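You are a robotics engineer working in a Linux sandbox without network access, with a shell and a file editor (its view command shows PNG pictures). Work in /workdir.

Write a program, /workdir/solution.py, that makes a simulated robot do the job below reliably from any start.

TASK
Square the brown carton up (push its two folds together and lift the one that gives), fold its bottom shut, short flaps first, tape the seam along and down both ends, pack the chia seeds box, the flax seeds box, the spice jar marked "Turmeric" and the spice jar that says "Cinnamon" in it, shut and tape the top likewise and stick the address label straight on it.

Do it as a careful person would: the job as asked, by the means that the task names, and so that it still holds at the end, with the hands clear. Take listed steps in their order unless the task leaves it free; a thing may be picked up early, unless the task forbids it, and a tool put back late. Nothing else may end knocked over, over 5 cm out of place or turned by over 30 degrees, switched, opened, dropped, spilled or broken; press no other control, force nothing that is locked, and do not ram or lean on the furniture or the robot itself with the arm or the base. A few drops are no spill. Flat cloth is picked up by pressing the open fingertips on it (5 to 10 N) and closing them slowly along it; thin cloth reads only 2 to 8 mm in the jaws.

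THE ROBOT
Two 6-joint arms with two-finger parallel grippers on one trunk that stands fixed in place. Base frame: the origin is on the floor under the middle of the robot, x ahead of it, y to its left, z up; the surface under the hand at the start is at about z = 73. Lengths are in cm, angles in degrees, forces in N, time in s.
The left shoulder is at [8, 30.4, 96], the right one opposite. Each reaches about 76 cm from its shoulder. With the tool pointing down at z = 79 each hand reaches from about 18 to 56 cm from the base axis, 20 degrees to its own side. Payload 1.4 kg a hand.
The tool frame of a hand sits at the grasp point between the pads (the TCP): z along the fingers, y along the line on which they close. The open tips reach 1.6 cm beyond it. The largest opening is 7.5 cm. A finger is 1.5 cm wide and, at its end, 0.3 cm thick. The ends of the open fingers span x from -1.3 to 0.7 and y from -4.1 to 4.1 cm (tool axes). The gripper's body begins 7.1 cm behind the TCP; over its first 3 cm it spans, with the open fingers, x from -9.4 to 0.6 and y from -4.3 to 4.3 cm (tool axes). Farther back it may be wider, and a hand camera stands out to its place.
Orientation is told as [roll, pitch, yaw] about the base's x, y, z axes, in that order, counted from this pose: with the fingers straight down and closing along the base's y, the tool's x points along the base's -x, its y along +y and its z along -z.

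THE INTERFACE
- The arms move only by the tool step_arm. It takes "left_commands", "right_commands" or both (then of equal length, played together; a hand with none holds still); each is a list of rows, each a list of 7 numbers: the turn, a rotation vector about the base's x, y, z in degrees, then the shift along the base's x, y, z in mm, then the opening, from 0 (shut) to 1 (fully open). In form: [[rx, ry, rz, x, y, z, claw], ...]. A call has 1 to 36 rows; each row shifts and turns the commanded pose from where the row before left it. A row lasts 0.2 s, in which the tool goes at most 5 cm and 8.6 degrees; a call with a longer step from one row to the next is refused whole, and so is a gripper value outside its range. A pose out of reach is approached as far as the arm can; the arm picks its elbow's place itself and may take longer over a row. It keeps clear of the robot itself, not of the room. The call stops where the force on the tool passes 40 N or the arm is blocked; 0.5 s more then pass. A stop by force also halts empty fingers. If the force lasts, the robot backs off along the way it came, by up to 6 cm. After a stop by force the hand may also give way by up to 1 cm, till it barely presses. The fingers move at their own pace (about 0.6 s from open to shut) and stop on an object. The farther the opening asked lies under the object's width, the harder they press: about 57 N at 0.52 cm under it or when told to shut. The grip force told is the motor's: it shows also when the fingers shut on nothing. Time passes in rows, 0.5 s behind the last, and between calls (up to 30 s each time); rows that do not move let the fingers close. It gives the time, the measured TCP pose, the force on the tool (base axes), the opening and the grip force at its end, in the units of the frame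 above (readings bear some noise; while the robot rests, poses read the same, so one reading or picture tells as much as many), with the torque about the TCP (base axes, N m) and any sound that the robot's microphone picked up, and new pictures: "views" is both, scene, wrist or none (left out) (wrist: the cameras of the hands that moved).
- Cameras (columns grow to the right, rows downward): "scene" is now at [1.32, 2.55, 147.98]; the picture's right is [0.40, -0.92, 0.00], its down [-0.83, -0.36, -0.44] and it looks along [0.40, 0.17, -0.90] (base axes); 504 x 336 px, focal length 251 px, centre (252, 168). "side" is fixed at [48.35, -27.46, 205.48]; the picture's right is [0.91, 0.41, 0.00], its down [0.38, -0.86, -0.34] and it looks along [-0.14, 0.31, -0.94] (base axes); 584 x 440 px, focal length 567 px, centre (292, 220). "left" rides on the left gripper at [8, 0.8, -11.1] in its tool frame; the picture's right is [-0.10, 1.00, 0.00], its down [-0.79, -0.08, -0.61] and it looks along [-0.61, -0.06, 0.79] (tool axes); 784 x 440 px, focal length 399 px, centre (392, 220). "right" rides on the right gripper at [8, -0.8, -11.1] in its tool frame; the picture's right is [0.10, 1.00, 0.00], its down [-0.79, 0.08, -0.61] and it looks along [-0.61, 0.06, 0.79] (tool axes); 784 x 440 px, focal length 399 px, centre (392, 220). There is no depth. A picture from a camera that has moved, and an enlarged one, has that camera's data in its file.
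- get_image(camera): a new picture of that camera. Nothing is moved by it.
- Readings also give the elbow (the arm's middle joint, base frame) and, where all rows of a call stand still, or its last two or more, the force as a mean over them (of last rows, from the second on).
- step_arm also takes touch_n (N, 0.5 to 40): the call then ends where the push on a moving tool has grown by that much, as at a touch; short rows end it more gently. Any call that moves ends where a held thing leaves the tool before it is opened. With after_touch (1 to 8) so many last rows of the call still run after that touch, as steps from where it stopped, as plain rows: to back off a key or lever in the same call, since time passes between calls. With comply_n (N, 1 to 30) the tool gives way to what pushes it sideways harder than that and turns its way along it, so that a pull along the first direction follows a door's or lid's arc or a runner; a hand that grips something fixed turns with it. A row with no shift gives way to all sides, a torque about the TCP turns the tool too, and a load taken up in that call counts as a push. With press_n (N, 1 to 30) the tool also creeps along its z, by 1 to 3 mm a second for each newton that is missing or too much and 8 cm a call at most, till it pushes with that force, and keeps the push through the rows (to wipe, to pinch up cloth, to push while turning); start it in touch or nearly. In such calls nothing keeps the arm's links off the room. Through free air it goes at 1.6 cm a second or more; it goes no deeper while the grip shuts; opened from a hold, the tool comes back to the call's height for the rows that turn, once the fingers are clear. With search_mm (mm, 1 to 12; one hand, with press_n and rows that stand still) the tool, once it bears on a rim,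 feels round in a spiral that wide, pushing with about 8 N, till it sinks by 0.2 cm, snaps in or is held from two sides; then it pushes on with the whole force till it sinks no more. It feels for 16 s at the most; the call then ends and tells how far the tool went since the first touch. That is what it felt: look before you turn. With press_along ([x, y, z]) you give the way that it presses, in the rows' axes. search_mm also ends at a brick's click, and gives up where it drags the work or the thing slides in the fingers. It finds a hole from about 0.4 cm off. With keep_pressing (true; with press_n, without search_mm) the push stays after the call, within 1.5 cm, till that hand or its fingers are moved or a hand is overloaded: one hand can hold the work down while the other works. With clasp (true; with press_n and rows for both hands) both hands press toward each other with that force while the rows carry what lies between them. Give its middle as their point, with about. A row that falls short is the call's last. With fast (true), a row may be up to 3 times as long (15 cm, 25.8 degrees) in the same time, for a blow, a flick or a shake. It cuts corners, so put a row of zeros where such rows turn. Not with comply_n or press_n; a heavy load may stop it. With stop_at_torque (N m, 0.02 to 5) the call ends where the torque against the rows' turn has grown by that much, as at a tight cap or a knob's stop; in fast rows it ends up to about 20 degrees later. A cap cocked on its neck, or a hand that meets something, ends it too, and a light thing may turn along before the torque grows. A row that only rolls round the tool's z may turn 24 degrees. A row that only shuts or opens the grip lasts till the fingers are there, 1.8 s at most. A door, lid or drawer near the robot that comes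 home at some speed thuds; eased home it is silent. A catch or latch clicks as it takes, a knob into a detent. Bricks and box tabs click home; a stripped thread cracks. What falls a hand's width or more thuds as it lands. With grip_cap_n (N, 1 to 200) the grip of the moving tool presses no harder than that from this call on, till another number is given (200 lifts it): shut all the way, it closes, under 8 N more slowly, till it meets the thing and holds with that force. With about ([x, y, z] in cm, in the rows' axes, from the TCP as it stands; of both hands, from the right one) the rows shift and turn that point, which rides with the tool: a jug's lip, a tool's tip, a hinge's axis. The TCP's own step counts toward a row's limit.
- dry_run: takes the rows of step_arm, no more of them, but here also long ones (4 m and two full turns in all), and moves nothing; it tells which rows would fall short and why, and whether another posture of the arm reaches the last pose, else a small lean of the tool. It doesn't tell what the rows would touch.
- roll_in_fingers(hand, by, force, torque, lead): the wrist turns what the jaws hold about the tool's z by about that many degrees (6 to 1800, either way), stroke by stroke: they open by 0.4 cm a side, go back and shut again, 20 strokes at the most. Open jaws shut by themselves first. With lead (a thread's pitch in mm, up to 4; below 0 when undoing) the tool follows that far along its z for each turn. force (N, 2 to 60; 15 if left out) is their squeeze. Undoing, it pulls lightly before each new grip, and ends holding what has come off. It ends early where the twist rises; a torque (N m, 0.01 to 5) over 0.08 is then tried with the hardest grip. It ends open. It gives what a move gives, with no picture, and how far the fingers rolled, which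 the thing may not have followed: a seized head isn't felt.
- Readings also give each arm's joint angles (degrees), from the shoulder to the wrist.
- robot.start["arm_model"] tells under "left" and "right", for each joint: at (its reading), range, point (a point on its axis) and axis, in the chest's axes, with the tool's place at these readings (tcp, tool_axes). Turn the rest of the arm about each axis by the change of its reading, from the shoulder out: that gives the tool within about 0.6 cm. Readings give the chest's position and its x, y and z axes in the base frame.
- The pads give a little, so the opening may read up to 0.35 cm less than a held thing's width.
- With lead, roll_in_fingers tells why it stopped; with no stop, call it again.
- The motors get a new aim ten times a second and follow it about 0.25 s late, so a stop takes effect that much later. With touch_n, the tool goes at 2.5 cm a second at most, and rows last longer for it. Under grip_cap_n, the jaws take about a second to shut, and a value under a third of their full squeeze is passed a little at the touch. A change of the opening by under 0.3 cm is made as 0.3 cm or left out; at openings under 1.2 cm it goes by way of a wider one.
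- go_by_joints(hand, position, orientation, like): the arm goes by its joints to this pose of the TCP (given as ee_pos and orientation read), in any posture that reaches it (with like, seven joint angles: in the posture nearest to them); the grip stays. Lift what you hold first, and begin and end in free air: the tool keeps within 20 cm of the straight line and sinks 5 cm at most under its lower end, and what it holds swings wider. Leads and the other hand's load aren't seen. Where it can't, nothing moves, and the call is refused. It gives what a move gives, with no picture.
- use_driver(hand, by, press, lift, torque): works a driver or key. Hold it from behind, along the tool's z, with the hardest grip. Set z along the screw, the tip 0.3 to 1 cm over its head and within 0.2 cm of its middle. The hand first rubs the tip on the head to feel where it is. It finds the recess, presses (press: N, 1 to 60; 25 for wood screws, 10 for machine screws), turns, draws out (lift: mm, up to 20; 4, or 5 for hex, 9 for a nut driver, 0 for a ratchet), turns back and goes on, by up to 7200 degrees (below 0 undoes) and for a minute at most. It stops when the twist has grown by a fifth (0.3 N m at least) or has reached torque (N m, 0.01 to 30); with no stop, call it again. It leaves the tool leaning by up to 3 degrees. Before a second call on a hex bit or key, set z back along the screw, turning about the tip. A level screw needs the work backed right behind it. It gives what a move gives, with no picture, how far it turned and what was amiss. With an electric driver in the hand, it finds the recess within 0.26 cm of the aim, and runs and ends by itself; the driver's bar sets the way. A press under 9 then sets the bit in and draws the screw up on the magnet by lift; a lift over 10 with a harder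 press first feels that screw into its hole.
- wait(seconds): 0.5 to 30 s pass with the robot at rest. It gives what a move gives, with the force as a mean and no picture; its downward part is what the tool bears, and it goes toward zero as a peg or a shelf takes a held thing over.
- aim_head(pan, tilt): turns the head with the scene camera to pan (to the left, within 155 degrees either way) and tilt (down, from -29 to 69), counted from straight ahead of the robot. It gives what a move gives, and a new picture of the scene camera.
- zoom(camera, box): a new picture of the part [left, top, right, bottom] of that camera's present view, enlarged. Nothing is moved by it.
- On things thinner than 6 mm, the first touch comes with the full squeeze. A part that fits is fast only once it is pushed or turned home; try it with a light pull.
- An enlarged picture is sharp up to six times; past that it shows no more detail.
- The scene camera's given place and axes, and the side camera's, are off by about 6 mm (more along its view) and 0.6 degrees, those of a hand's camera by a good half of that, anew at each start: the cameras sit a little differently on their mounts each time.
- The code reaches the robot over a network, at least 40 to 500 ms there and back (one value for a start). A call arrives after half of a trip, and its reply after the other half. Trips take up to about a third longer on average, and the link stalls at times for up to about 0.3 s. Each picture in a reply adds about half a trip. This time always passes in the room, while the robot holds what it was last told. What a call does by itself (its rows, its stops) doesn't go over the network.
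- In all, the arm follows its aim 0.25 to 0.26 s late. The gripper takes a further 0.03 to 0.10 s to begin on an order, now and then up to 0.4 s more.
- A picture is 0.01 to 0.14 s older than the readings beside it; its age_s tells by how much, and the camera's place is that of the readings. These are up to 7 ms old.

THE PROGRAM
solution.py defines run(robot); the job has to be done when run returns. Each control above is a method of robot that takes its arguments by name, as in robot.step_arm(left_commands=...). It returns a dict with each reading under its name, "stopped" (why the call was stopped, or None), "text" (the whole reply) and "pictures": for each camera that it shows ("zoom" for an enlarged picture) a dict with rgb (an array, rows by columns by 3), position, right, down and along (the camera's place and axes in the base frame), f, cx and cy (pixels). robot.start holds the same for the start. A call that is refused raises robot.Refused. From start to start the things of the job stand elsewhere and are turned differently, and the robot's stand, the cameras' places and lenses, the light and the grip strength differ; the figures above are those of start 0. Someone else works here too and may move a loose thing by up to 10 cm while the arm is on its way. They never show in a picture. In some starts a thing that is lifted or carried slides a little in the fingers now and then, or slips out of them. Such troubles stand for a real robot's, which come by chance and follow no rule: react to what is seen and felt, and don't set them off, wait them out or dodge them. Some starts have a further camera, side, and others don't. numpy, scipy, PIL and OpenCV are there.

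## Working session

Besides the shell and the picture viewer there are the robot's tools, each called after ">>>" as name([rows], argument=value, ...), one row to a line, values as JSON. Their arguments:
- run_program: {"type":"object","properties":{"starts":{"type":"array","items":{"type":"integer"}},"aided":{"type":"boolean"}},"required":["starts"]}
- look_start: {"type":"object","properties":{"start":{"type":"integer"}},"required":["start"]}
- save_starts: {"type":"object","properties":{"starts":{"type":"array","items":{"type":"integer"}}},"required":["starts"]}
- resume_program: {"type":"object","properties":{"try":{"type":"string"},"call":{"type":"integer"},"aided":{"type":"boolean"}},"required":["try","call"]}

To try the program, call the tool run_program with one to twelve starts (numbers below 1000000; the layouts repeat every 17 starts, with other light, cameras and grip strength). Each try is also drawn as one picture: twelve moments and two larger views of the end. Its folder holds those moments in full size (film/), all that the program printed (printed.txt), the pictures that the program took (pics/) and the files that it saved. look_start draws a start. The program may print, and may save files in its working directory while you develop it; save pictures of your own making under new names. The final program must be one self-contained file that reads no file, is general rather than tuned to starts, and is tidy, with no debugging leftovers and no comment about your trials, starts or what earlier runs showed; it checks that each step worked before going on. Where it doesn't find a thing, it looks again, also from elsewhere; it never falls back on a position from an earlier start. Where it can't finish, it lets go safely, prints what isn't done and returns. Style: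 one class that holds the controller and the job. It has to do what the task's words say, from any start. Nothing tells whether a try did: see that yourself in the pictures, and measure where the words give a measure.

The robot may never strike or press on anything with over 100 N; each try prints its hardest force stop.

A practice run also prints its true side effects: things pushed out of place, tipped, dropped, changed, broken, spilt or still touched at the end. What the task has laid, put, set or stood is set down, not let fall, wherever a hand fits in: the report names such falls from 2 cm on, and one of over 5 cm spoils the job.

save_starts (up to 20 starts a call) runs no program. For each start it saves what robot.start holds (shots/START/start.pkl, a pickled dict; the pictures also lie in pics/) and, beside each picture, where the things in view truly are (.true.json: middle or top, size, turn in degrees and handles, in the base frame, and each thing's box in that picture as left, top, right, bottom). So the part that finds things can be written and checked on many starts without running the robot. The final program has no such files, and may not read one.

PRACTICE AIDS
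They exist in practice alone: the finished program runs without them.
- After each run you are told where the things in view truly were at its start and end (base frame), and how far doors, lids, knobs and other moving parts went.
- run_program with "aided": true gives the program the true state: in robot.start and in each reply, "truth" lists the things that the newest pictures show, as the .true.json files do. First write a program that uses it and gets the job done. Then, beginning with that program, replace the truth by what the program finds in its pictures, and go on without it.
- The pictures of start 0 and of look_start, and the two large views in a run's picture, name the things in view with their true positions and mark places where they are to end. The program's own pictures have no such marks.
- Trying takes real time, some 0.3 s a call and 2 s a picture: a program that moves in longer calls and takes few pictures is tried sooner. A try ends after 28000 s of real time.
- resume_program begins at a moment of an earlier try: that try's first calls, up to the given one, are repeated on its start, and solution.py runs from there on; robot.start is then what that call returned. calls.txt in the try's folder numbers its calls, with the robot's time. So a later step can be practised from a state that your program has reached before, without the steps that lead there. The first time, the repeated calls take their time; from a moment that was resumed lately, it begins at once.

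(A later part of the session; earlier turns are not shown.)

```bash
cd /workdir && cat dev/wrap.py; cat dev/from.py; ls dev | head -80; grep -n "^BOARD\|^FLAP\|^LENGTH\|BOARD =\|FLAP" src/a_geometry.py src/b_models.py | head -20
```

```text
import pickle, base64, zlib, time, traceback
np.set_printoptions(precision=2, suppress=True, linewidth=170)
def pack(o):
    if isinstance(o, dict):
        return {k: (('png', cv2.imencode('.png', v)[1].tobytes()) if k == 'rgb' else pack(v)) for k, v in o.items()}
    return type(o)(pack(v) for v in o) if isinstance(o, (list, tuple)) else o
def unpack(o):
    if isinstance(o, dict):
        return {k: (cv2.imdecode(np.frombuffer(v[1], np.uint8), 1) if k == 'rgb' else unpack(v)) for k, v in o.items()}
    return type(o)(unpack(v) for v in o) if isinstance(o, (list, tuple)) else o
def keep(name, o): pickle.dump(pack(o), open(name + '.pkl', 'wb'))
def fetch(name): return unpack(pickle.load(open(name, 'rb')))
class Dev(CartonPacker):
    def __init__(s, robot):
        super().__init__(robot); s.n = 0; s.truth = robot.start.get('truth', []); s.t0 = time.time()
        if STATE:
            d = unpack(pickle.loads(base64.b64decode(STATE))); [d.pop(k, None) for k in ('reading', 'verbose', 'first', 'last')]; s.__dict__.update(d); s.solids.setdefault('unknown', [])
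    def call(s, name, **a):
        r = super().call(name, **a); s.n += 1
        if 'truth' in r: s.truth = r['truth']
        if name == 'step_arm' and (r['stopped'] or 'out of reach' in r['text']):
            print(f'[{s.n}] STOP', [l for l in r['text'].splitlines() if not l.startswith(('left_', 'right_', 'clock', 'chest', 'head'))])
            for h in SIDE:
                if h + '_commands' in a:
                    print('  ', h, 'now', r[h + '_joint angles'], 'F', r[h + '_contact_force'])
                    if s.verbose: print(np.c_[np.arange(1, len(s.sent[h]) + 1), inverse(h, s.sent[h])[0], inverse(h, s.sent[h])[1]].round(0))
        return r
    verbose = False
    def send(s, targets, options):
        s.sent = targets; return super().send(targets, options)
    def state(s):
        d = {k: v for k, v in s.__dict__.items() if k not in ('robot', 'truth', 't0', 'last_rate', 'sent') and not callable(v)}
        d['reading'] = {k: v for k, v in s.reading.items() if k not in ('pictures', 'truth')}
        if d['head']: d['head'] = dict(d['head'], rgb=0 * d['head']['rgb'])
        return d
    def mark(s, tag):
        keep(f'st_{s.n:04d}_{tag}', s.state()); print(f"[{s.n}] {tag} t={s.reading['clock']:.0f} real={time.time()-s.t0:.0f} cpu={time.process_time():.0f}")
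    def true(s, name): return [t for t in s.truth if t['name'] == name]
    def tell(s, tag='', look=True):
        if look and s.truth: s.call('get_image', camera='scene')
        print(f'[{s.n}]', tag, ' '.join((t['name'][13:].replace('bottom','B').replace('top','T').replace(' flap','').replace(' wall','W').replace(' ','')+'=%.0f'%t['now'] if 'now' in t else f"C={t['centre']} yaw {t['yaw']} tilt {t['tilt']}") for t in sorted(s.truth,key=lambda t:t['name']) if t['name'].startswith('brown') and 'inside' not in t['name'] and ('now' not in t or abs(t['now'])>1.5) and not t['name'].endswith(('back wall','left wall'))))
    def note(s, *a):
        if a[0] in ('m', 'SEARCH'): return s.mine(*a)
        if a[0] not in ('steer', 'probe', 'touch') or s.verbose: print('  ', *[('%.2f' % x if isinstance(x, float) else x) for x in a])
    def mine(s, tag='', q=0, c=None):
        c = c or s.carton; f = c['frame']
        print(f"  {tag} q={q:.2f} at {f[:3,3].round(1)} yaw {yaw_of(f):.1f} skew {c['skew']:.0f} up {c['upper'].round()}", end=' '); s.tell()
    def permitted(s, ways):
        r = super().permitted(ways)
        if not r: print('x', end='')
        return r
    def best(s, what, rating, cost=0, ways_of=None):
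        try: k = super().best(what, rating, cost, ways_of)
        except Trouble:
            if len(rating) == len(s.last_rate[-1]): s.why(2)
            raise
        if (s.verbose or rating[k] < -.05) and len(rating) == len(s.last_rate[-1]): print('  ' + what, f'ok {(rating>0).sum()}/{len(rating)}', end=''); s.why(pick=[k])
        return k
    first, last = 0, 99
    def steps(s):
        def wrapped(i, name, step):
            def go():
                try: step()
                except Exception as e:
                    isinstance(e, Trouble) or traceback.print_exc(file=__import__('sys').stdout)
                    print(f'[{s.n}] in', [f.name for f in traceback.extract_tb(e.__traceback__)[1:] if f.name != '<lambda>']); raise
                s.mark('%02d' % i + ''.join(w[:4] for w in name.split() if w not in ('the', 'carton')))
            return name, go
        return [wrapped(i, *st) for i, st in enumerate(super().steps()) if s.first <= i <= s.last]
    def snap(s, scale=3):
        s.photo(s.carton['frame'][None, :3, 3], scale)
    def rate(s, hand, candidates, obstacles, **options):
        r = super().rate(hand, candidates, obstacles, **options); s.last_rate = hand, candidates, obstacles, options, r; return r
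    def why(s, count=3, pick=None):
        hand, C, obstacles, options, r = s.last_rate
        for k in (np.argsort(-r)[:count] if pick is None else pick):
            a, m = s.solve(hand, C[k]); room = s.clearance(hand, a, obstacles, **options); i = room.argmin(); t = 2 * options.get('tips', 0)
            c, rad = s.balls(hand, a, options.get('opening')); d = np.array([(box_distance(c, o) - rad)[i, t:-2] for o in obstacles]); j, ball = np.unravel_index(d.argmin(), d.shape)
            f = obstacles[j][0]; f = f[i] if f.ndim == 3 else f
            print(f'  why {hand} #{k} {r[k]:.2f}: margin {m.min():.0f}@{m.argmin()} q={a[m.argmin()].round()} jump {abs(np.diff(a,axis=0)).max(initial=0):.0f} room {room.min():.1f}@{i} (solid {d.min():.1f} ball {ball+t}/{len(rad)} at {c[i,ball+t].round()} box {f[:3,3].round()} {obstacles[j][1].round(1)}) z={C[k][i][:3,2]} x={C[k][i][:3,0]}')
def peek(b, hand, target, direction, dist=20, **o):
    """dev: points the hand camera at target from a direction"""
    n = 3000; R = np.random.default_rng(1)
    d = unit(unit(direction) + R.normal(0, .15, (n, 3))); eye = target + d * dist
    cam = tool(-d, R.normal(size=(n, 3)), eye - TIP * d)
    F = cam @ turn(Y, 25) @ shift((-8, 0, 11.1))
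    r = b.rate(hand, F[:, None], b.obstacles())
    k = np.argmax(np.minimum(r, .8) + d @ unit(direction) * 5 - abs(b.solve(hand, F)[0] - b.aimed_angles(hand)).max(1) / 900)
    return b.travel(hand, F[k], hold=2, views='wrist')['pictures'][hand]
def full(b, tag):
    b.call('get_image', camera='scene')
    print(tag, ' '.join(t['name'][13:].replace('bottom','B').replace('top','T').replace(' flap','').replace(' wall','W').replace(' ','')+'=%.1f'%t['now'] if 'now' in t else f"C={t['centre']} yaw {t['yaw']}" for t in sorted(b.truth,key=lambda t:t['name']) if t['name'].startswith('brown') and 'inside' not in t['name']))
def run(robot):
    import sys
    out = sys.stdout; sys.stdout = open('log.txt', 'w', buffering=1)
    b = Dev(robot); b.first, b.last = FIRST, LAST
    try: b.do_job()
    except Exception: traceback.print_exc(file=sys.stdout)
    sys.stdout = out; L = open('log.txt').read().splitlines()
    print(*[' '.join(l.split())[:170] for l in L if not l.startswith(('   confirm','   overlap','   roll','   check'))][:34], sep='\n')
_from.py
_tum.py
_w.py
al.py
all.py
all2.py
all3.py
allm.py
cap.py
fall.py
from.py
grip.py
jar.py
jar2.py
jar3.py
lab.py
lab2.py
lab3.py
low.py
m1.py
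mockmore.py
ob.py
pin.py
probe.py
rd.py
rd2.py
splay.py
su.py
su_t.py
t1.py
t2.py
t232.py
t236.py
t267.py
t3.py
t4.py
t5.py
t6.py
t7.py
tum.py
tum_t.py
tw.py
weak.py
wrap.py
src/b_models.py:4:LENGTH, WIDTH, HEIGHT, BOARD, FLAP, FLUTE = 18., 13., 9.6, .35, 6.5, .772
src/b_models.py:32:                                     (.2 - half, -BOARD, 0), (half - .2, 0, FLAP))
```

```bash
cd /workdir && cat src/c_control.py
```

```text
class CartonPacker:
    """Controls the two arms and does the job."""

    def __init__(self, robot):
        self.robot = robot
        self.reading = robot.start
        self.random = np.random.default_rng(0)
        self.heard = ''
        self.whim = 0  # how far choices may stray from the best, so that a second try differs from the first
        # What the calibration finds: the joints' offsets and give under load, and how bases and cameras sit.
        self.errors = {hand: np.zeros(10) for hand in SIDE}
        self.base_error = {hand: np.eye(4) for hand in SIDE}
        self.mount_error = {hand: np.eye(4) for hand in SIDE}
        self.head_error = np.eye(4)
        self.head = None
        # What each arm was last told: as the controller knows it, and as pose and wrench in the room.
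        self.told = {hand: self.read_pose(hand) for hand in SIDE}
        self.aim = {hand: (self.hand_pose(hand), np.zeros(6)) for hand in SIDE}
        self.opening = {hand: self.reading[hand + '_gripper_width'] for hand in SIDE}
        self.load = {hand: None for hand in SIDE}
        # Obstacles by name, each a list of boxes.
        self.solids = {
            'table': [box(np.eye(4), (10, -120, 50), (150, 120, TABLE))],
            'robot': [box(np.eye(4), (-30, -43, 80), (17.3, 43, 89.5)), box(np.eye(4), (-14, -5, 88), (0, 5, 145)),
                      box(np.eye(4), (-14, -11, 139), (7, 11, 160))],
            'room': [box(np.eye(4), (-30, 68, 50), (150, 120, 200)), box(np.eye(4), (80, -120, 50), (150, 120, 200))],
            'unknown': [box(np.eye(4), (10, -120, 50), (150, 120, 83)), box(np.eye(4), (62, -12, 50), (99, 60, 105))]}
        self.carton = None
        self.things = {}
        self.sizes = {name: sizes[0] for name, (_, _, sizes) in THINGS.items()}
        self.dropped = {}  # for goods that have slipped from a hand, the sizes in which they may now be seen
        self.wood = None
        self.table_edge = None
        self.gun_home = self.gun_rest = None
        self.label_plan = None
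        self.packed = {}

    # ------------------------------------------------------------ readings and kinematics

    def call(self, name, **arguments):
        reply = getattr(self.robot, name)(**arguments)
        if 'left_ee_pos' in reply:
            self.reading = reply
        self.heard += ''.join(line for line in reply['text'].splitlines() if line.startswith('heard'))
        return reply

    def read_pose(self, hand):
        rotation = Rotation.from_euler('xyz', self.reading[hand + '_orientation'], degrees=True).as_matrix()
        return pose(rotation @ DOWN, self.reading[hand + '_ee_pos'])

    @staticmethod
    def joint_error(hand, angles, errors):
        return errors[:6] + np.r_[0, errors[6:10], 0] * own_weight(hand, angles)

    def hand_angles(self, hand):
        angles = inverse(hand, self.read_pose(hand))[0]
        return angles + self.joint_error(hand, angles, self.errors[hand])

    def pose_at(self, hand, angles):
        return self.base_error[hand] @ forward(hand, angles)[0]

    def hand_pose(self, hand):
        """Where the hand truly is."""
        return self.pose_at(hand, self.hand_angles(hand))

    def fingertip(self, hand):
        return apply(self.hand_pose(hand), TIP * Z)

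    def width(self, hand):
        return self.reading[hand + '_gripper_width']

    def solve(self, hand, frames):
        """True joint angles for poses, and their margin to the limits and to full stretch in degrees."""
        angles, slack = inverse(hand, np.linalg.inv(self.base_error[hand]) @ frames)
        read = angles - self.errors[hand][:6]
        margin = np.minimum(read - LOWER - (0, 0, 0, 0, 6, 0), UPPER - (0, 0, 0, 0, 6, 0) - read).min(-1)
        return angles, np.minimum(margin, 8 * slack)

    def aimed_angles(self, hand):
        return self.solve(hand, self.aim[hand][0])[0]

    # ------------------------------------------------------------ keeping clear

    def balls(self, hand, angles=None, opening=None):
        angles = self.aimed_angles(hand) if angles is None else angles
        opening = self.opening[hand] if opening is None else opening
        load = self.load[hand]['balls'] if self.load[hand] else np.zeros((0, 4))
        centres, radii = arm_balls(hand, angles, opening, load)
        return apply(self.base_error[hand], centres), radii

    def obstacles(self, without=()):
        solids = dict(self.solids)
        if self.carton and 'carton' not in without:
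            solids.update({name: [panel] for name, panel in carton_panels(self.carton).items()})
            solids['packed'] = [slab(self.carton['frame'] @ place, self.sizes[name]) for name, place in self.packed.items()]
        return [solid for name, group in solids.items() if name not in without for solid in group]

    def gaps(self, hand, angles, obstacles, opening=None, tips=0, other=None):
        """The gaps in each posture from an arm to itself, to the other arm and to each obstacle.

        tips is the number of balls from each fingertip up that do not count.
        other holds the other arm's balls, as it stands if left out; () leaves that arm out.
        """
        centres, radii = self.balls(hand, angles, opening)
        centres, radii = centres[..., 2 * tips:, :], radii[2 * tips:]
        gaps = np.full((*centres.shape[:-2], 2 + len(obstacles)), 9.)
        flat = centres.reshape(-1, 3)
        low, high = flat.min(0) - 9, flat.max(0) + 9
        for index, solid in enumerate(obstacles, 2):
            extent = corners(solid).reshape(-1, 3)
            if (extent.max(0) > low).all() and (extent.min(0) < high).all():
                gaps[..., index] = (box_distance(centres[..., :-2, :], solid) - radii[:-2]).min(-1)
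        other = self.along(OTHER[hand], self.aim[OTHER[hand]][0]) if other is None else other
        own = (centres[..., -4:, :], radii[-4:] - .5)
        pairs = [(centres[..., :-13, :], radii[:-13], *own)] + ([(centres, widened(radii), *other)] if other else [])
        for index, (mine, my_radii, theirs, their_radii) in enumerate(pairs):
            square = ((mine**2).sum(-1)[..., :, None] + (theirs**2).sum(-1)[..., None, :]
                      - 2 * mine @ np.swapaxes(theirs, -1, -2))
            gaps[..., index] = (np.sqrt(np.maximum(square, 0)) - my_radii[:, None] - their_radii).min((-1, -2)) - .5
        return gaps

    def clearance(self, hand, angles, obstacles, opening=None, **options):
        """The room around an arm in each posture."""
        return self.gaps(hand, angles, obstacles, opening, **options).min(-1, initial=9)

    def rate(self, hand, candidates, obstacles, **options):
        """How comfortably the arm passes each row of poses: below 0 it cannot, 1 is ample."""
        angles, margin = self.solve(hand, candidates)
        jump = abs(np.diff(angles, axis=1)).max((1, 2), initial=0)
        rating = np.minimum(np.minimum((margin.min(1) - 1) / 8, (100 - jump) / 20), 1.)
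        hopeful = np.flatnonzero(rating > -.5)
        for part in np.array_split(hopeful, len(hopeful) * candidates.shape[1] // 1500 + 1):
            if len(part):
                room = self.clearance(hand, angles[part], obstacles, **options).min(1)
                rating[part] = np.minimum(rating[part], room / 1.2)
        return rating

    def permitted(self, ways):
        """Whether the controller, which has its own measure of the robot's bulk, would let hands follow ways."""
        rows, lead_in, length = {}, 8, max(map(len, ways.values()))
        for hand, way in ways.items():
            frames = self.commands(hand, [with_wrench(waypoint) for waypoint in (*way, *[way[-1]] * (length - len(way)))])
            approach = forward(hand, np.linspace(*inverse(hand, np.array([self.told[hand], frames[0]]))[0], lead_in))[0]
            rows[hand + '_commands'] = [[*row, .5] for row in steps_between(np.concatenate([approach, frames])).tolist()]
        short = re.findall(r'fall short: row ([\d, ]+)', self.call('dry_run', **rows)['text'])
        return all(int(numbers.split()[-1]) < lead_in for numbers in short)

    def best(self, what, rating, cost=0, ways_of=None):
        """The index of the best of the rated ways to do something; ways_of gives the hands' ways for a dry run."""
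        merit, rating = rating - cost + self.whim * self.random.uniform(size=len(rating)), rating.copy()
        for _ in range(40):
            if rating.max() <= -.15:
                break
            index = int(np.argmax(np.where(rating > min(.2, rating.max() - .05), merit, -np.inf)))
            if ways_of is None or self.permitted(ways_of(index)):
                return index
            rating[index] = -1
        raise Trouble('found no way to ' + what)

    def best_plan(self, what, plans):
        return plans[self.best(what, *np.array([(plan['rating'], plan['cost']) for plan in plans]).T)]

    def choose(self, what, hand, candidates, obstacles, cost=0, ways_of=None, **options):
        return candidates[self.best(what, self.rate(hand, candidates, obstacles, **options), cost, ways_of)]

    def along(self, hand, frames, opening=None):
        """An arm's balls at each of some poses."""
        centres, radii = self.balls(hand, self.solve(hand, frames)[0], opening)
        return centres, widened(radii)

    def plan(self, hand, start, goal, obstacles):
        """Joint angles at the corners of a free way (two trees of postures grown towards each other).

        Near its ends the way may come as close to a thing as the end is; while none is found, by and by to all things.
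        """
        weights = np.array([.7, .7, .6, .4, .35, .25])
        ends = np.array([start, goal])
        end_gaps = np.minimum(self.gaps(hand, ends, obstacles), 2.5) - .25

        def free(a, b):
            steps = int(np.linalg.norm((b - a) * weights) / 1.2) + 2
            way = a + (b - a) * np.linspace(0, 1, steps)[:, None]
            from_ends = np.linalg.norm((way[:, None] - ends) * weights, axis=-1, keepdims=True)
            needed = np.minimum((end_gaps + .12 * np.maximum(from_ends - 2, 0)).min(1), 2.5)
            same_posture = abs(self.solve(hand, self.pose_at(hand, way))[0] - way).max() < 2
            return same_posture and (self.gaps(hand, way, obstacles) >= needed).all()

        way = [start, goal] if free(start, goal) else None
        trees = [[[start]], [[goal]]]
        low, high = LOWER + self.errors[hand][:6] + 8, UPPER + self.errors[hand][:6] - 8
        for attempt in range(1500):
            if way:
                break
            end_gaps += .01 * (end_gaps.min(1, keepdims=True) - end_gaps)
            grown, met = trees[attempt % 2], trees[1 - attempt % 2]
            spread = self.random.uniform(8, 50)
            wish = start + (goal - start) * self.random.uniform() + self.random.normal(0, spread, 6) + (0, -10, 0, 0, 0, 0)
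            wish = np.clip(wish, low + (0, 0, 15, 0, 8, 0), high - (0, 0, 0, 0, 8, 0))
            branch = min(grown, key=lambda b: np.linalg.norm((b[-1] - wish) * weights))
            wish = branch[-1] + (wish - branch[-1]) * min(1, 35 / np.linalg.norm((wish - branch[-1]) * weights))
            if free(branch[-1], wish):
                grown.append(branch + [wish])
                for twig in sorted(met, key=lambda b: np.linalg.norm((b[-1] - wish) * weights))[:2]:
                    if free(wish, twig[-1]):
                        way = (grown[-1] + twig[::-1])[::-1 if attempt % 2 else 1]
                        break
        if not way:
            raise Trouble(f'found no free way for the {hand} arm')
        for _ in range(12 if len(way) > 2 else 0):
            a, b = np.sort(self.random.uniform(-.5, len(way) - .5, 2)).clip(0, len(way) - 1)
            first, last = (way[int(t)] + (way[math.ceil(t)] - way[int(t)]) * (t % 1) for t in (a, b))
            if math.ceil(b) - int(a) > 1 and free(first, last):
                way = way[:math.ceil(a)] + [first, last] + way[int(b) + 1:]
        return way

    # ------------------------------------------------------------ moving

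    def follow(self, ways, step=2., hold=1, openings=None, **options):
        """Leads hands through waypoints, each a pose or (pose, wrench that the hand exerts about its TCP).

        The joints are soft, so a wrench is made by aiming each joint as far beyond its place as it will give.
        """
        traces = {hand: [self.aim[hand]] for hand in ways}
        for waypoints in zip(*ways.values()):
            legs, count = {}, 1
            for hand, waypoint in zip(ways, waypoints):
                first, pushed = traces[hand][-1]
                last, push = with_wrench(waypoint)
                turned, moved = between(first, last), last[:3, 3] - first[:3, 3]
                legs[hand] = first, pushed, turned, moved, push - pushed
                effort = np.linalg.norm((push - pushed) * (1, 1, 1, .05, .05, .05))
                count = max(count, math.ceil(np.linalg.norm(moved) / step + effort / 2.5 - 1e-6),
                            math.ceil(np.linalg.norm(turned) / min(7, 3 + 2 * step) + effort / 5 - 1e-6))
            for hand, (first, pushed, turned, moved, more) in legs.items():
                traces[hand] += [(pose(spin(turned * t) @ first[:3, :3], first[:3, 3] + moved * t), pushed + more * t)
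                                 for t in np.arange(1, count + 1) / count]
        self.opening.update(openings or {})
        targets = {hand: self.commands(hand, trace[1:] + trace[-1:] * hold) for hand, trace in traces.items()}
        reply = self.send(targets, options)
        self.aim.update({hand: trace[-1] for hand, trace in traces.items()})
        return reply

    def commands(self, hand, trace):
        """The poses to tell the controller so that the hand takes the poses and exerts the wrenches."""
        frames, wrenches = np.array([t[0] for t in trace]), np.array([t[1] for t in trace])
        angles, margin = self.solve(hand, frames)
        if margin.min() < -10:
            raise Trouble(f'the {hand} arm cannot reach that far')
        if self.load[hand]:
            lift = self.load[hand]['weight'] * Z
            wrenches[:, :3] += lift
            wrenches[:, 3:] += np.cross(frames[:, :3, :3] @ self.load[hand]['centre'], lift)
        angles = angles + joint_torques(hand, angles, wrenches) / STIFFNESS \
            - self.joint_error(hand, angles, self.errors[hand])
        return forward(hand, np.clip(angles, LOWER + (.5, .5, 16, .5, 2, .5), UPPER - (.5, .5, .5, .5, 2, .5)))[0]

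    def send(self, targets, options):
        """Turns the poses into rows and plays them."""
        moves = {hand: steps_between(np.array([self.told[hand], *frames])) for hand, frames in targets.items()}
        splits = np.max([np.maximum(np.linalg.norm(move[:, :3], axis=1) / 8.4, np.linalg.norm(move[:, 3:], axis=1) / 49)
                         for move in moves.values()], 0).astype(int) + 1
        rows = {hand: [[*row, min(1., self.opening[hand] / FULL_OPENING)]
                       for row in np.repeat(move / splits[:, None], splits, 0).round(5).tolist()]
                for hand, move in moves.items()}
        total = int(splits.sum())
        for part in np.array_split(np.arange(total), math.ceil(total / 36)):
            reply = self.call('step_arm', **{hand + '_commands': rows[hand][part[0]:part[-1] + 1] for hand in rows},
                              **options)
            if reply['stopped'] or 'out of reach' in reply['text']:
                for hand in rows:
                    self.stay(hand)
                raise Trouble('an arm was stopped: ' + str(reply['stopped'] or 'out of reach'))
        self.told.update({hand: frames[-1] for hand, frames in targets.items()})
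        return reply

    def stay(self, hand):
        """Tells a stopped arm to stay where it is, so that its aim is known again."""
        self.told[hand], self.aim[hand] = self.read_pose(hand), (self.hand_pose(hand), np.zeros(6))
        with contextlib.suppress(self.robot.Refused):
            self.call('go_by_joints', hand=hand, position=self.reading[hand + '_ee_pos'],
                      orientation=self.reading[hand + '_orientation'], like=self.reading[hand + '_joint angles'])

    def move(self, hand, *waypoints, opening=None, **options):
        return self.follow({hand: waypoints}, openings=None if opening is None else {hand: opening}, **options)

    def grip(self, hand, opening, hold=3, **options):
        return self.move(hand, self.aim[hand], opening=opening, hold=hold, **options)

    def steer(self, hand, frames, step=1.):
        """Leads a hand through poses, the first in free air, and makes up at each for its lag. Returns that correction."""
        correction = np.eye(4)
        for frame, limit in zip(frames, itertools.chain([3], itertools.repeat(1.4))):
            self.move(hand, frame @ correction, step=step, hold=2)
            lag = np.linalg.inv(self.hand_pose(hand)) @ frame
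            self.note('steer', frame[:3, :3] @ lag[:3, 3], between(self.hand_pose(hand), frame))
            if np.linalg.norm(apply(lag, TIP * Z) - TIP * Z) > limit:
                raise Trouble(f'something is in the way of the {hand} hand')
            correction = correction @ lag
        return correction

    def travel(self, hand, goal, opening=None, without=(), **options):
        """Takes a hand to a pose round all that is in its way."""
        if opening is not None and abs(opening - self.opening[hand]) > .05:
            self.grip(hand, opening, hold=1)
        angles = self.solve(hand, goal)[0]
        way = self.plan(hand, self.aimed_angles(hand), angles, self.obstacles(without))
        frames = []
        for a, b in zip(way, way[1:]):
            fine = self.pose_at(hand, a + (b - a) * np.linspace(0, 1, 12)[:, None])
            count = max(np.linalg.norm(np.diff(fine[:, :3, 3], axis=0), axis=1).sum() / 3.4,
                        np.linalg.norm(between(fine[:-1], fine[1:]), axis=1).sum() / 6, abs(b - a).max() / 7)
            if count > .01:
                speeds = np.r_[.5, np.ones(math.ceil(count) - 1), .5]
                frames += list(self.pose_at(hand, a + (b - a) * (np.cumsum(speeds) / speeds.sum())[:, None]))
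        return self.move(hand, *frames, goal, step=4.5, **options)

    def park(self, *hands):
        for hand in hands or SIDE:
            goal = standing(20, 55 * SIDE[hand], 60 * SIDE[hand], 100) @ pose(DOWN)
            if not np.allclose(goal, self.aim[hand][0], atol=.01):
                self.travel(hand, goal, hold=0)
```

```bash
cd /workdir && cat dev/t267.py; cat > solution.py <<'E'
import numpy as np
def run(robot):
    r = robot.get_image(camera='scene')
    s = robot.start
    for k in s:
        if k.startswith(('left_', 'right_')): print(k, s[k])
    for t in r.get('truth', []):
        if t['name'].startswith('brown'): print({k: v for k, v in t.items() if k != 'box'})
    p = r['pictures']['scene']
    for h in ('left', 'right'):
        d = np.array(s[h + '_ee_pos']) - (0, 0, 1.5) - p['position']
        u = p['cx'] + p['f'] * d @ p['right'] / (d @ p['along']); v = p['cy'] + p['f'] * d @ p['down'] / (d @ p['along'])
        robot.zoom(camera='scene', box=[int(u - 42), int(v - 28), int(u + 42), int(v + 28)])
        robot.get_image(camera=h)
E
```

```text
def run(robot):
    import sys
    out = sys.stdout; sys.stdout = open('log.txt', 'w', buffering=1)
    b = Dev(robot); b.last = 5
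    try: b.do_job()
    except Exception: traceback.print_exc(file=sys.stdout)
    sys.stdout = out; L = open('log.txt').read().splitlines()
    print(*[l[:90] for l in dict.fromkeys(l for l in L if 'TROUBLE' in l)][:4], L[-1][:90], sep='\n')
```

>>> resume_program(try="144_start267", call=119, aided=true)

```text
start 267: the program ran to its end; ended at 309 s after 5 calls; force stops 0; side effects: none; picture: runs/146_start267/film.png
truly, at the start (base frame, cm): brown carton middle [40.8, -10.3, 73.2], turned 5.0 degrees; chia seeds box middle [40.4, 27.9, 77.2], turned -20.0 degrees; brown carton inside top [41.2, -14.5, 79.8], turned 5.0 degrees; flax seeds box middle [50.2, 23.5, 77.2], turned -29.0 degrees; spice jar middle [37.2, 20.0, 77.0], turned -14.0 degrees; spice jar middle [46.8, 15.8, 77.0], turned -32.0 degrees; address label middle [49.3, 35.0, 81.0], turned -24.0 degrees; brown carton left top flap middle [37.7, -2.8, 73.8], turned to 0.0 degrees (shut 90.0, open 0.0); brown carton left wall middle [38.3, -10.5, 73.8], turned to 2.0 degrees (shut 90.0, open 0.0); brown carton front top flap middle [40.1, -2.2, 73.2], turned to 0.0 degrees (shut 90.0, open 0.0); brown carton left bottom flap middle [39.0, -18.3, 73.8], turned to 0.0 degrees (shut 90.0, open 0.0); brown carton front bottom flap middle [41.5, -18.4, 73.2], turned to 0.0 degrees (shut 90.0, open 0.0); lid middle [37.2, 20.0, 79.9], turned -14.0 degrees; lid middle [46.8, 15.8, 79.9], turned -32.0 degrees; brown carton back top flap middle [53.1, -1.1, 74.0], turned to 0.0 degrees (shut 90.0, open 0.0); brown carton back wall middle [53.8, -9.2, 74.0], turned to 178.0 degrees (shut 90.0, open 0.0)
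truly, at the end (base frame, cm): brown carton middle [50.7, -6.5, 73.2], turned -96.0 degrees; chia seeds box middle [40.4, 27.9, 77.2], turned -20.0 degrees; brown carton inside top [46.5, -6.1, 79.9], turned -96.0 degrees; flax seeds box middle [50.2, 23.5, 77.2], turned -29.0 degrees; spice jar middle [37.2, 20.0, 77.0], turned -14.0 degrees; spice jar middle [46.8, 15.8, 77.0], turned -32.0 degrees; address label middle [49.3, 35.0, 81.0], turned -24.0 degrees; brown carton front bottom flap middle [42.6, -5.8, 73.2], turned to -0.0 degrees (shut 90.0, open 0.0); brown carton left bottom flap middle [43.2, -3.3, 73.8], turned to 0.4 degrees (shut 90.0, open 0.0); brown carton back wall middle [49.4, -19.5, 74.0], turned to 178.0 degrees (shut 90.0, open 0.0); brown carton back bottom flap middle [41.3, -18.7, 74.0], turned to 0.4 degrees (shut 90.0, open 0.0); brown carton left wall middle [50.9, -4.0, 73.8], turned to 2.0 degrees (shut 90.0, open 0.0); brown carton back top flap middle [57.5, -20.3, 74.0], turned to 0.0 degrees (shut 90.0, open 0.0); brown carton front top flap middle [58.8, -7.3, 73.2], turned to 0.0 degrees (shut 90.0, open 0.0); brown carton left top flap middle [58.6, -4.8, 73.8], turned to 0.4 degrees (shut 90.0, open 0.0); red tape gun middle [42.9, -46.7, 76.4], turned 3.0 degrees
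truly, parts that move: brown carton left top flap turns from 90 (shut) to 0 (open) degrees: 0 at the start, 0 to 0.5 on the way, 0.4 at the end; brown carton left wall turns from 90 (shut) to 0 (open) degrees: 2 at the start, 2 to 2 on the way, 2 at the end; brown carton front top flap turns from 90 (shut) to 0 (open) degrees: 0 at the start, 0 to 0 on the way, 0 at the end; brown carton left bottom flap turns from 90 (shut) to 0 (open) degrees: 0 at the start, 0 to 0.5 on the way, 0.4 at the end; brown carton front bottom flap turns from 90 (shut) to 0 (open) degrees: 0 at the start, 0 to 0 on the way, -0 at the end; brown carton back top flap turns from 90 (shut) to 0 (open) degrees: 0 at the start, 0 to 0 on the way, 0 at the end; brown carton back wall turns from 90 (shut) to 0 (open) degrees: 178 at the start, 178 to 178 on the way, 178 at the end; brown carton back bottom flap turns from 90 (shut) to 0 (open) degrees: 0 at the start, 0 to 0.6 on the way, 0.4 at the end
2, 0.0, 87.3, 18.0, 91.9, -45.4]
left_elbow [19.0, 11.5, 112.49]
right_ee_pos [48.96, -25.67, 82.53]
right_orientation [-1.7, -4.0, -96.0]
right_contact_force [0.1, -0.7, -0.4]
right_mean force [-0.42, -0.14, -0.85]
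right_ft_torque [-0.02, 0.02, 0.03]
right_gripper_width 7.51
right_grasp_force 0.0
right_joint angles [1.4, 42.2, 0.0, 81.8, 58.2, 93.8, 97.6]
right_elbow [25.7, -29.5, 115.5]
{'name': 'brown carton', 'centre': [50.7, -6.5, 73.2], 'size': [18.0, 9.6, 0.4], 'yaw': -96.0, 'tilt': 0, 'foot_top_z': [73.0, 73.4]}
{'name': 'brown carton inside', 'top': [46.5, -6.1, 79.9], 'size': [16.8, 11.8], 'yaw': -96.0}
{'name': 'brown carton front bottom flap', 'centre': [42.6, -5.8, 73.2], 'handles': [[40.4, -2.6, 73.2]], 'moves': 'turns', 'axis': [0.1, 1.0, 0.0], 'pivot': [45.9, -6.1, 73.2], 'now': -0.0, 'shut_open': [90.0, 0.0]}
{'name': 'brown carton left bottom flap', 'centre': [43.2, -3.3, 73.8], 'handles': [[40.6, -5.1, 73.8]], 'moves': 'turns', 'axis': [-0.1, -0.99, 0.03], 'pivot': [46.5, -3.6, 73.8], 'now': 0.4, 'shut_open': [90.0, 0.0]}
{'name': 'brown carton back wall', 'centre': [49.4, -19.5, 74.0], 'moves': 'turns', 'axis': [-1.0, 0.1, 0.0], 'pivot': [48.6, -28.4, 73.8], 'now': 178.0, 'shut_open': [90.0, 0.0]}
{'name': 'brown carton back bottom flap', 'centre': [41.3, -18.7, 74.0], 'handles': [[38.6, -21.3, 74.0]], 'moves': 'turns', 'axis': [-0.1, -1.0, 0.0], 'pivot': [44.6, -19.0, 74.0], 'now': 0.4, 'shut_open': [90.0, 0.0]}
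{'name': 'brown carton right top flap', 'centre': [56.9, -22.7, 73.4], 'handles': [[59.4, -23.0, 73.4]], 'moves': 'turns', 'axis': [-0.1, -0.99, 0.03], 'pivot': [53.6, -22.4, 73.4], 'now': -0.0, 'shut_open': [90.0, 0.0]}
{'name': 'brown carton left wall', 'centre': [50.9, -4.0, 73.8], 'moves': 'turns', 'axis': [-1.0, 0.1, 0.0], 'pivot': [50.3, -10.5, 73.8], 'now': 2.0, 'shut_open': [90.0, 0.0]}
{'name': 'brown carton back top flap', 'centre': [57.5, -20.3, 74.0], 'handles': [[60.0, -20.5, 74.0]], 'moves': 'turns', 'axis': [0.1, 1.0, 0.0], 'pivot': [54.2, -19.9, 74.0], 'now': 0.0, 'shut_open': [90.0, 0.0]}
{'name': 'brown carton front top flap', 'centre': [58.8, -7.3, 73.2], 'handles': [[61.2, -7.6, 73.2]], 'moves': 'turns', 'axis': [-0.1, -1.0, 0.0], 'pivot': [55.5, -7.0, 73.2], 'now': 0.0, 'shut_open': [90.0, 0.0]}
{'name': 'brown carton left top flap', 'centre': [58.6, -4.8, 73.8], 'handles': [[61.1, -5.0, 73.8]], 'moves': 'turns', 'axis': [0.1, 0.99, -0.03], 'pivot': [55.3, -4.5, 73.8], 'now': 0.4, 'shut_open': [90.0, 0.0]}
```

>>> resume_program(try="144_start267", call=118, aided=true)

```text
start 267: the program ran to its end; ended at 302 s after 5 calls; force stops 0; side effects: none; picture: runs/147_start267/film.png
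truly, at the start (base frame, cm): brown carton middle [40.8, -10.3, 73.2], turned 5.0 degrees; chia seeds box middle [40.4, 27.9, 77.2], turned -20.0 degrees; brown carton inside top [41.2, -14.5, 79.8], turned 5.0 degrees; flax seeds box middle [50.2, 23.5, 77.2], turned -29.0 degrees; spice jar middle [37.2, 20.0, 77.0], turned -14.0 degrees; spice jar middle [46.8, 15.8, 77.0], turned -32.0 degrees; address label middle [49.3, 35.0, 81.0], turned -24.0 degrees; brown carton left top flap middle [37.7, -2.8, 73.8], turned to 0.0 degrees (shut 90.0, open 0.0); brown carton left wall middle [38.3, -10.5, 73.8], turned to 2.0 degrees (shut 90.0, open 0.0); brown carton front top flap middle [40.1, -2.2, 73.2], turned to 0.0 degrees (shut 90.0, open 0.0); brown carton left bottom flap middle [39.0, -18.3, 73.8], turned to 0.0 degrees (shut 90.0, open 0.0); brown carton front bottom flap middle [41.5, -18.4, 73.2], turned to 0.0 degrees (shut 90.0, open 0.0); lid middle [37.2, 20.0, 79.9], turned -14.0 degrees; lid middle [46.8, 15.8, 79.9], turned -32.0 degrees; brown carton back top flap middle [53.1, -1.1, 74.0], turned to 0.0 degrees (shut 90.0, open 0.0); brown carton back wall middle [53.8, -9.2, 74.0], turned to 178.0 degrees (shut 90.0, open 0.0)
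truly, at the end (base frame, cm): chia seeds box middle [40.4, 27.9, 77.2], turned -20.0 degrees; brown carton inside top [46.4, -9.2, 79.9], turned -96.0 degrees; flax seeds box middle [50.2, 23.5, 77.2], turned -29.0 degrees; spice jar middle [37.2, 20.0, 77.0], turned -14.0 degrees; spice jar middle [46.8, 15.8, 77.0], turned -32.0 degrees; address label middle [49.3, 35.0, 81.0], turned -24.0 degrees; brown carton front bottom flap middle [42.5, -8.7, 73.2], turned to -0.0 degrees (shut 90.0, open 0.0); brown carton left bottom flap middle [43.1, -6.3, 73.8], turned to 0.5 degrees (shut 90.0, open 0.0); brown carton back wall middle [49.1, -22.5, 74.0], turned to 178.0 degrees (shut 90.0, open 0.0); brown carton back top flap middle [57.2, -23.4, 74.0], turned to 0.0 degrees (shut 90.0, open 0.0); brown carton left wall middle [50.8, -7.1, 73.8], turned to 2.0 degrees (shut 90.0, open 0.0); brown carton back bottom flap middle [41.1, -21.7, 74.0], turned to 0.4 degrees (shut 90.0, open 0.0); red tape gun middle [42.9, -46.7, 76.4], turned 3.0 degrees; parcel fittings tray middle [43.0, -47.2, 73.4], turned -87.0 degrees; brown carton left top flap middle [58.5, -8.0, 73.8], turned to 0.4 degrees (shut 90.0, open 0.0); brown carton front top flap middle [58.6, -10.5, 73.2], turned to 0.0 degrees (shut 90.0, open 0.0)
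truly, parts that move: brown carton left top flap turns from 90 (shut) to 0 (open) degrees: 0 at the start, 0 to 0.5 on the way, 0.4 at the end; brown carton left wall turns from 90 (shut) to 0 (open) degrees: 2 at the start, 2 to 2 on the way, 2 at the end; brown carton front top flap turns from 90 (shut) to 0 (open) degrees: 0 at the start, 0 to 0 on the way, 0 at the end; brown carton left bottom flap turns from 90 (shut) to 0 (open) degrees: 0 at the start, 0 to 0.5 on the way, 0.5 at the end; brown carton front bottom flap turns from 90 (shut) to 0 (open) degrees: 0 at the start, 0 to 0 on the way, -0 at the end; brown carton back top flap turns from 90 (shut) to 0 (open) degrees: 0 at the start, 0 to 0 on the way, 0 at the end; brown carton back wall turns from 90 (shut) to 0 (open) degrees: 178 at the start, 178 to 178 on the way, 178 at the end; brown carton back bottom flap turns from 90 (shut) to 0 (open) degrees: 0 at the start, 0 to 0.6 on the way, 0.4 at the end
left_ee_pos [37.82, -8.71, 74.94]
left_orientation [18.3, -15.0, -102.2]
left_contact_force [1.3, -0.9, 9.2]
left_ft_torque [0.03, 0.0, -0.04]
left_gripper_width 0.0
left_grasp_force 38.2
left_joint angles [54.8, 51.2, 0.0, 87.3, 18.0, 91.8, -45.4]
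left_elbow [18.99, 11.49, 112.49]
right_ee_pos [48.59, -32.54, 74.52]
right_orientation [-0.7, -9.9, -98.0]
right_contact_force [0.6, -0.1, 1.9]
right_ft_torque [0.02, 0.05, 0.0]
right_gripper_width 7.51
right_grasp_force 0.0
right_joint angles [-5.4, 49.4, 0.0, 88.4, 43.4, 99.9, 92.7]
right_elbow [27.91, -32.12, 113.21]
{'name': 'brown carton', 'centre': [50.6, -9.6, 73.2], 'size': [18.0, 9.6, 0.4], 'yaw': -96.0, 'tilt': 0, 'foot_top_z': [73.0, 73.4]}
{'name': 'brown carton inside', 'top': [46.4, -9.2, 79.9], 'size': [16.8, 11.8], 'yaw': -96.0}
{'name': 'brown carton front bottom flap', 'centre': [42.5, -8.7, 73.2], 'handles': [[40.3, -5.6, 73.2]], 'moves': 'turns', 'axis': [0.11, 0.99, 0.0], 'pivot': [45.8, -9.1, 73.2], 'now': -0.0, 'shut_open': [90.0, 0.0]}
{'name': 'brown carton left bottom flap', 'centre': [43.1, -6.3, 73.8], 'handles': [[40.4, -8.1, 73.8]], 'moves': 'turns', 'axis': [-0.11, -0.99, 0.03], 'pivot': [46.4, -6.6, 73.8], 'now': 0.5, 'shut_open': [90.0, 0.0]}
{'name': 'brown carton back wall', 'centre': [49.1, -22.5, 74.0], 'moves': 'turns', 'axis': [-0.99, 0.11, 0.0], 'pivot': [48.2, -31.5, 73.8], 'now': 178.0, 'shut_open': [90.0, 0.0]}
{'name': 'brown carton right top flap', 'centre': [56.6, -25.9, 73.4], 'handles': [[59.0, -26.1, 73.4]], 'moves': 'turns', 'axis': [-0.11, -0.99, 0.03], 'pivot': [53.3, -25.5, 73.4], 'now': -0.0, 'shut_open': [90.0, 0.0]}
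{'name': 'brown carton back top flap', 'centre': [57.2, -23.4, 74.0], 'handles': [[59.7, -23.7, 74.0]], 'moves': 'turns', 'axis': [0.11, 0.99, 0.0], 'pivot': [53.9, -23.1, 74.0], 'now': 0.0, 'shut_open': [90.0, 0.0]}
{'name': 'brown carton left wall', 'centre': [50.8, -7.1, 73.8], 'moves': 'turns', 'axis': [-0.99, 0.11, 0.0], 'pivot': [50.1, -13.6, 73.8], 'now': 2.0, 'shut_open': [90.0, 0.0]}
{'name': 'brown carton back bottom flap', 'centre': [41.1, -21.7, 74.0], 'handles': [[38.3, -24.3, 74.0]], 'moves': 'turns', 'axis': [-0.11, -0.99, 0.0], 'pivot': [44.4, -22.0, 74.0], 'now': 0.4, 'shut_open': [90.0, 0.0]}
```

```bash
cd /workdir && head -20 runs/147_start267/printed.txt; ls runs/147_start267/pics runs/146_start267/pics; grep -h "stepped off right" runs/1[3-4]*/log.txt | cut -c1-220 | sort | awk '{printf "%s; ", substr($0,21)}'; python3 -c "
from PIL import Image; import glob
f=sorted(glob.glob('runs/147_start267/pics/*.png')); print(f)
f=f[-4:]
W=Image.new('RGB',(1500,900))
for i,p in enumerate(f):
    im=Image.open(p).convert('RGB').resize((750,450)); W.paste(im,(750*(i%2),450*(i//2)))
W.save('view/a.png')"
```

```text
left_ee_pos [37.82, -8.71, 74.94]
left_orientation [18.3, -15.0, -102.2]
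left_contact_force [1.3, -0.9, 9.2]
left_ft_torque [0.03, 0.0, -0.04]
left_gripper_width 0.0
left_grasp_force 38.2
left_joint angles [54.8, 51.2, 0.0, 87.3, 18.0, 91.8, -45.4]
left_elbow [18.99, 11.49, 112.49]
right_ee_pos [48.59, -32.54, 74.52]
right_orientation [-0.7, -9.9, -98.0]
right_contact_force [0.6, -0.1, 1.9]
right_ft_torque [0.02, 0.05, 0.0]
right_gripper_width 7.51
right_grasp_force 0.0
right_joint angles [-5.4, 49.4, 0.0, 88.4, 43.4, 99.9, 92.7]
right_elbow [27.91, -32.12, 113.21]
{'name': 'brown carton', 'centre': [50.6, -9.6, 73.2], 'size': [18.0, 9.6, 0.4], 'yaw': -96.0, 'tilt': 0, 'foot_top_z': [73.0, 73.4]}
{'name': 'brown carton inside', 'top': [46.4, -9.2, 79.9], 'size': [16.8, 11.8], 'yaw': -96.0}
{'name': 'brown carton front bottom flap', 'centre': [42.5, -8.7, 73.2], 'handles': [[40.3, -5.6, 73.2]], 'moves': 'turns', 'axis': [0.11, 0.99, 0.0], 'pivot': [45.8, -9.1, 73.2], 'now': -0.0, 'shut_open': [90.0, 0.0]}
{'name': 'brown carton left bottom flap', 'centre': [43.1, -6.3, 73.8], 'handles': [[40.4, -8.1, 73.8]], 'moves': 'turns', 'axis': [-0.11, -0.99, 0.03], 'pivot': [46.4, -6.6, 73.8], 'now': 0.5, 'shut_open': [90.0, 0.0]}
runs/146_start267/pics:
149_scene.json
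149_scene.png
150_zoom.json
150_zoom.png
151_left.json
151_left.png
152_zoom.json
152_zoom.png
153_right.json
153_right.png

runs/147_start267/pics:
148_scene.json
148_scene.png
149_zoom.json
149_zoom.png
150_left.json
150_left.png
151_zoom.json
151_zoom.png
152_right.json
152_right.png
 [0.88 0.19];  [0.9  0.35];  [0.93 0.27];  [0.95 0.96 0.27];  [0.96 0.96 0.45];  [1.14 0.1 ];  [1.14 1.14 1.16 0.14];  [1.15 0.16];  [1.15 1.16 0.17];  [1.16 0.09];  [1.16 1.14 0.11];  [1.17 0.09];  [1.17 0.15];  [1.18 1.17 0.73];  [1.21 1.18 0.31];  [1.22 0.22];  [1.22 1.21 0.33];  [1.23 0.33];  [1.24 0.34];  [1.25 0.15];  [1.25 0.15];  [1.25 0.25];  [1.25 0.28];  [1.25 0.81];  [1.26 0.19];  [1.26 0.29];  [1.27 0.16];  [1.27 0.18];  [1.27 0.21];  [1.27 0.24];  [1.27 0.25];  [1.28 1.26 0.13];  [1.28 1.27 0.2 ];  [1.29 0.19];  [1.29 0.27];  [1.29 0.28];  [1.29 0.45];  [1.29 0.47];  [1.29 1.3  0.18];  [1.29 1.32 0.15];  [1.3  0.24];  [1.3  0.44];  [1.3 0.2];  [1.31 0.22];  [1.31 0.49];  [1.33 0.22];  [1.33 0.24];  [1.33 0.25];  [1.34 1.34 0.33];  [1.36 0.21];  [1.37 0.24];  [1.5  1.47 0.28];  [1.58 1.59 0.39];  [1.59 1.54 1.54 0.38]; ['runs/147_start267/pics/148_scene.png', 'runs/147_start267/pics/149_zoom.png', 'runs/147_start267/pics/150_left.png', 'runs/147_start267/pics/151_zoom.png', 'runs/147_start267/pics/152_right.png']
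```

View /workdir/view/a.png

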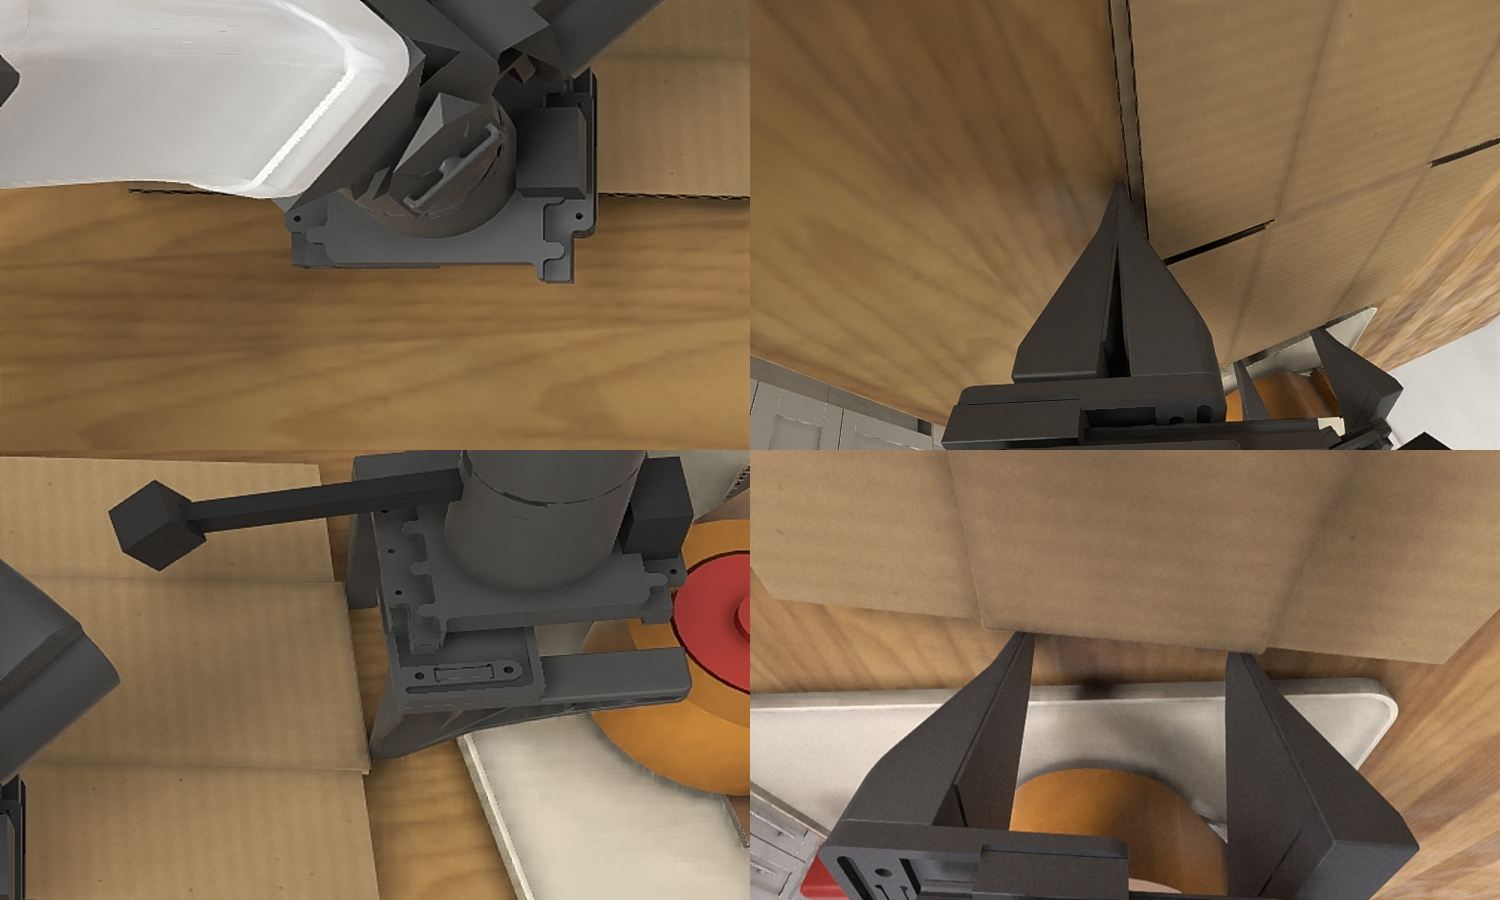

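```bash
cd /workdir && cat > solution.py <<'E'
def run(robot):
    s = robot.start
    print(s['left_ee_pos'], s['left_orientation'], s['left_contact_force'])
    robot.zoom(camera='left', box=[327, 130, 447, 210])
E
```

```text
(no output)
```

>>> resume_program(try="144_start267", call=112)

```text
start 267: the program ran to its end; ended at 289 s after 1 calls; force stops 0; side effects: kit carton left bottom is still touched; picture: runs/148_start267/film.png
truly, at the start (base frame, cm): brown carton middle [40.8, -10.3, 73.2], turned 5.0 degrees; chia seeds box middle [40.4, 27.9, 77.2], turned -20.0 degrees; brown carton inside top [41.2, -14.5, 79.8], turned 5.0 degrees; flax seeds box middle [50.2, 23.5, 77.2], turned -29.0 degrees; spice jar middle [37.2, 20.0, 77.0], turned -14.0 degrees; spice jar middle [46.8, 15.8, 77.0], turned -32.0 degrees; address label middle [49.3, 35.0, 81.0], turned -24.0 degrees; brown carton left top flap middle [37.7, -2.8, 73.8], turned to 0.0 degrees (shut 90.0, open 0.0); brown carton left wall middle [38.3, -10.5, 73.8], turned to 2.0 degrees (shut 90.0, open 0.0); brown carton front top flap middle [40.1, -2.2, 73.2], turned to 0.0 degrees (shut 90.0, open 0.0); brown carton left bottom flap middle [39.0, -18.3, 73.8], turned to 0.0 degrees (shut 90.0, open 0.0); brown carton front bottom flap middle [41.5, -18.4, 73.2], turned to 0.0 degrees (shut 90.0, open 0.0); lid middle [37.2, 20.0, 79.9], turned -14.0 degrees; lid middle [46.8, 15.8, 79.9], turned -32.0 degrees; brown carton back top flap middle [53.1, -1.1, 74.0], turned to 0.0 degrees (shut 90.0, open 0.0); brown carton back wall middle [53.8, -9.2, 74.0], turned to 178.0 degrees (shut 90.0, open 0.0)
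truly, at the end (base frame, cm): chia seeds box middle [40.4, 27.9, 77.2], turned -20.0 degrees; brown carton inside top [46.3, -9.2, 79.9], turned -96.0 degrees; flax seeds box middle [50.2, 23.5, 77.2], turned -29.0 degrees; spice jar middle [37.2, 20.0, 77.0], turned -14.0 degrees; spice jar middle [46.8, 15.8, 77.0], turned -32.0 degrees; address label middle [49.3, 35.0, 81.0], turned -24.0 degrees; brown carton front bottom flap middle [42.4, -8.8, 73.2], turned to -0.0 degrees (shut 90.0, open 0.0); brown carton left bottom flap middle [43.0, -6.3, 73.8], turned to 0.5 degrees (shut 90.0, open 0.0); brown carton back wall middle [49.2, -22.5, 74.0], turned to 178.0 degrees (shut 90.0, open 0.0); brown carton left wall middle [50.7, -7.1, 73.8], turned to 2.0 degrees (shut 90.0, open 0.0); brown carton right top flap middle [56.6, -25.8, 73.4], turned to 0.0 degrees (shut 90.0, open 0.0); brown carton back bottom flap middle [41.1, -21.7, 74.0], turned to 0.4 degrees (shut 90.0, open 0.0); brown carton back top flap middle [57.3, -23.3, 74.0], turned to 0.0 degrees (shut 90.0, open 0.0); red tape gun middle [42.9, -46.7, 76.4], turned 3.0 degrees; parcel fittings tray middle [43.0, -47.2, 73.4], turned -87.0 degrees; brown carton left top flap middle [58.4, -7.8, 73.8], turned to 0.4 degrees (shut 90.0, open 0.0)
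truly, parts that move: brown carton left top flap turns from 90 (shut) to 0 (open) degrees: 0 at the start, 0 to 0.5 on the way, 0.4 at the end; brown carton left wall turns from 90 (shut) to 0 (open) degrees: 2 at the start, 2 to 2 on the way, 2 at the end; brown carton front top flap turns from 90 (shut) to 0 (open) degrees: 0 at the start, 0 to 0 on the way, 0 at the end; brown carton left bottom flap turns from 90 (shut) to 0 (open) degrees: 0 at the start, 0 to 0.5 on the way, 0.5 at the end; brown carton front bottom flap turns from 90 (shut) to 0 (open) degrees: 0 at the start, 0 to 0 on the way, -0 at the end; brown carton back top flap turns from 90 (shut) to 0 (open) degrees: 0 at the start, 0 to 0 on the way, 0 at the end; brown carton back wall turns from 90 (shut) to 0 (open) degrees: 178 at the start, 178 to 178 on the way, 178 at the end; brown carton back bottom flap turns from 90 (shut) to 0 (open) degrees: 0 at the start, 0 to 0.6 on the way, 0.4 at the end
[38.54, -8.96, 76.05] [19.8, -15.4, -102.3] [0.6, 0.4, 1.7]
```

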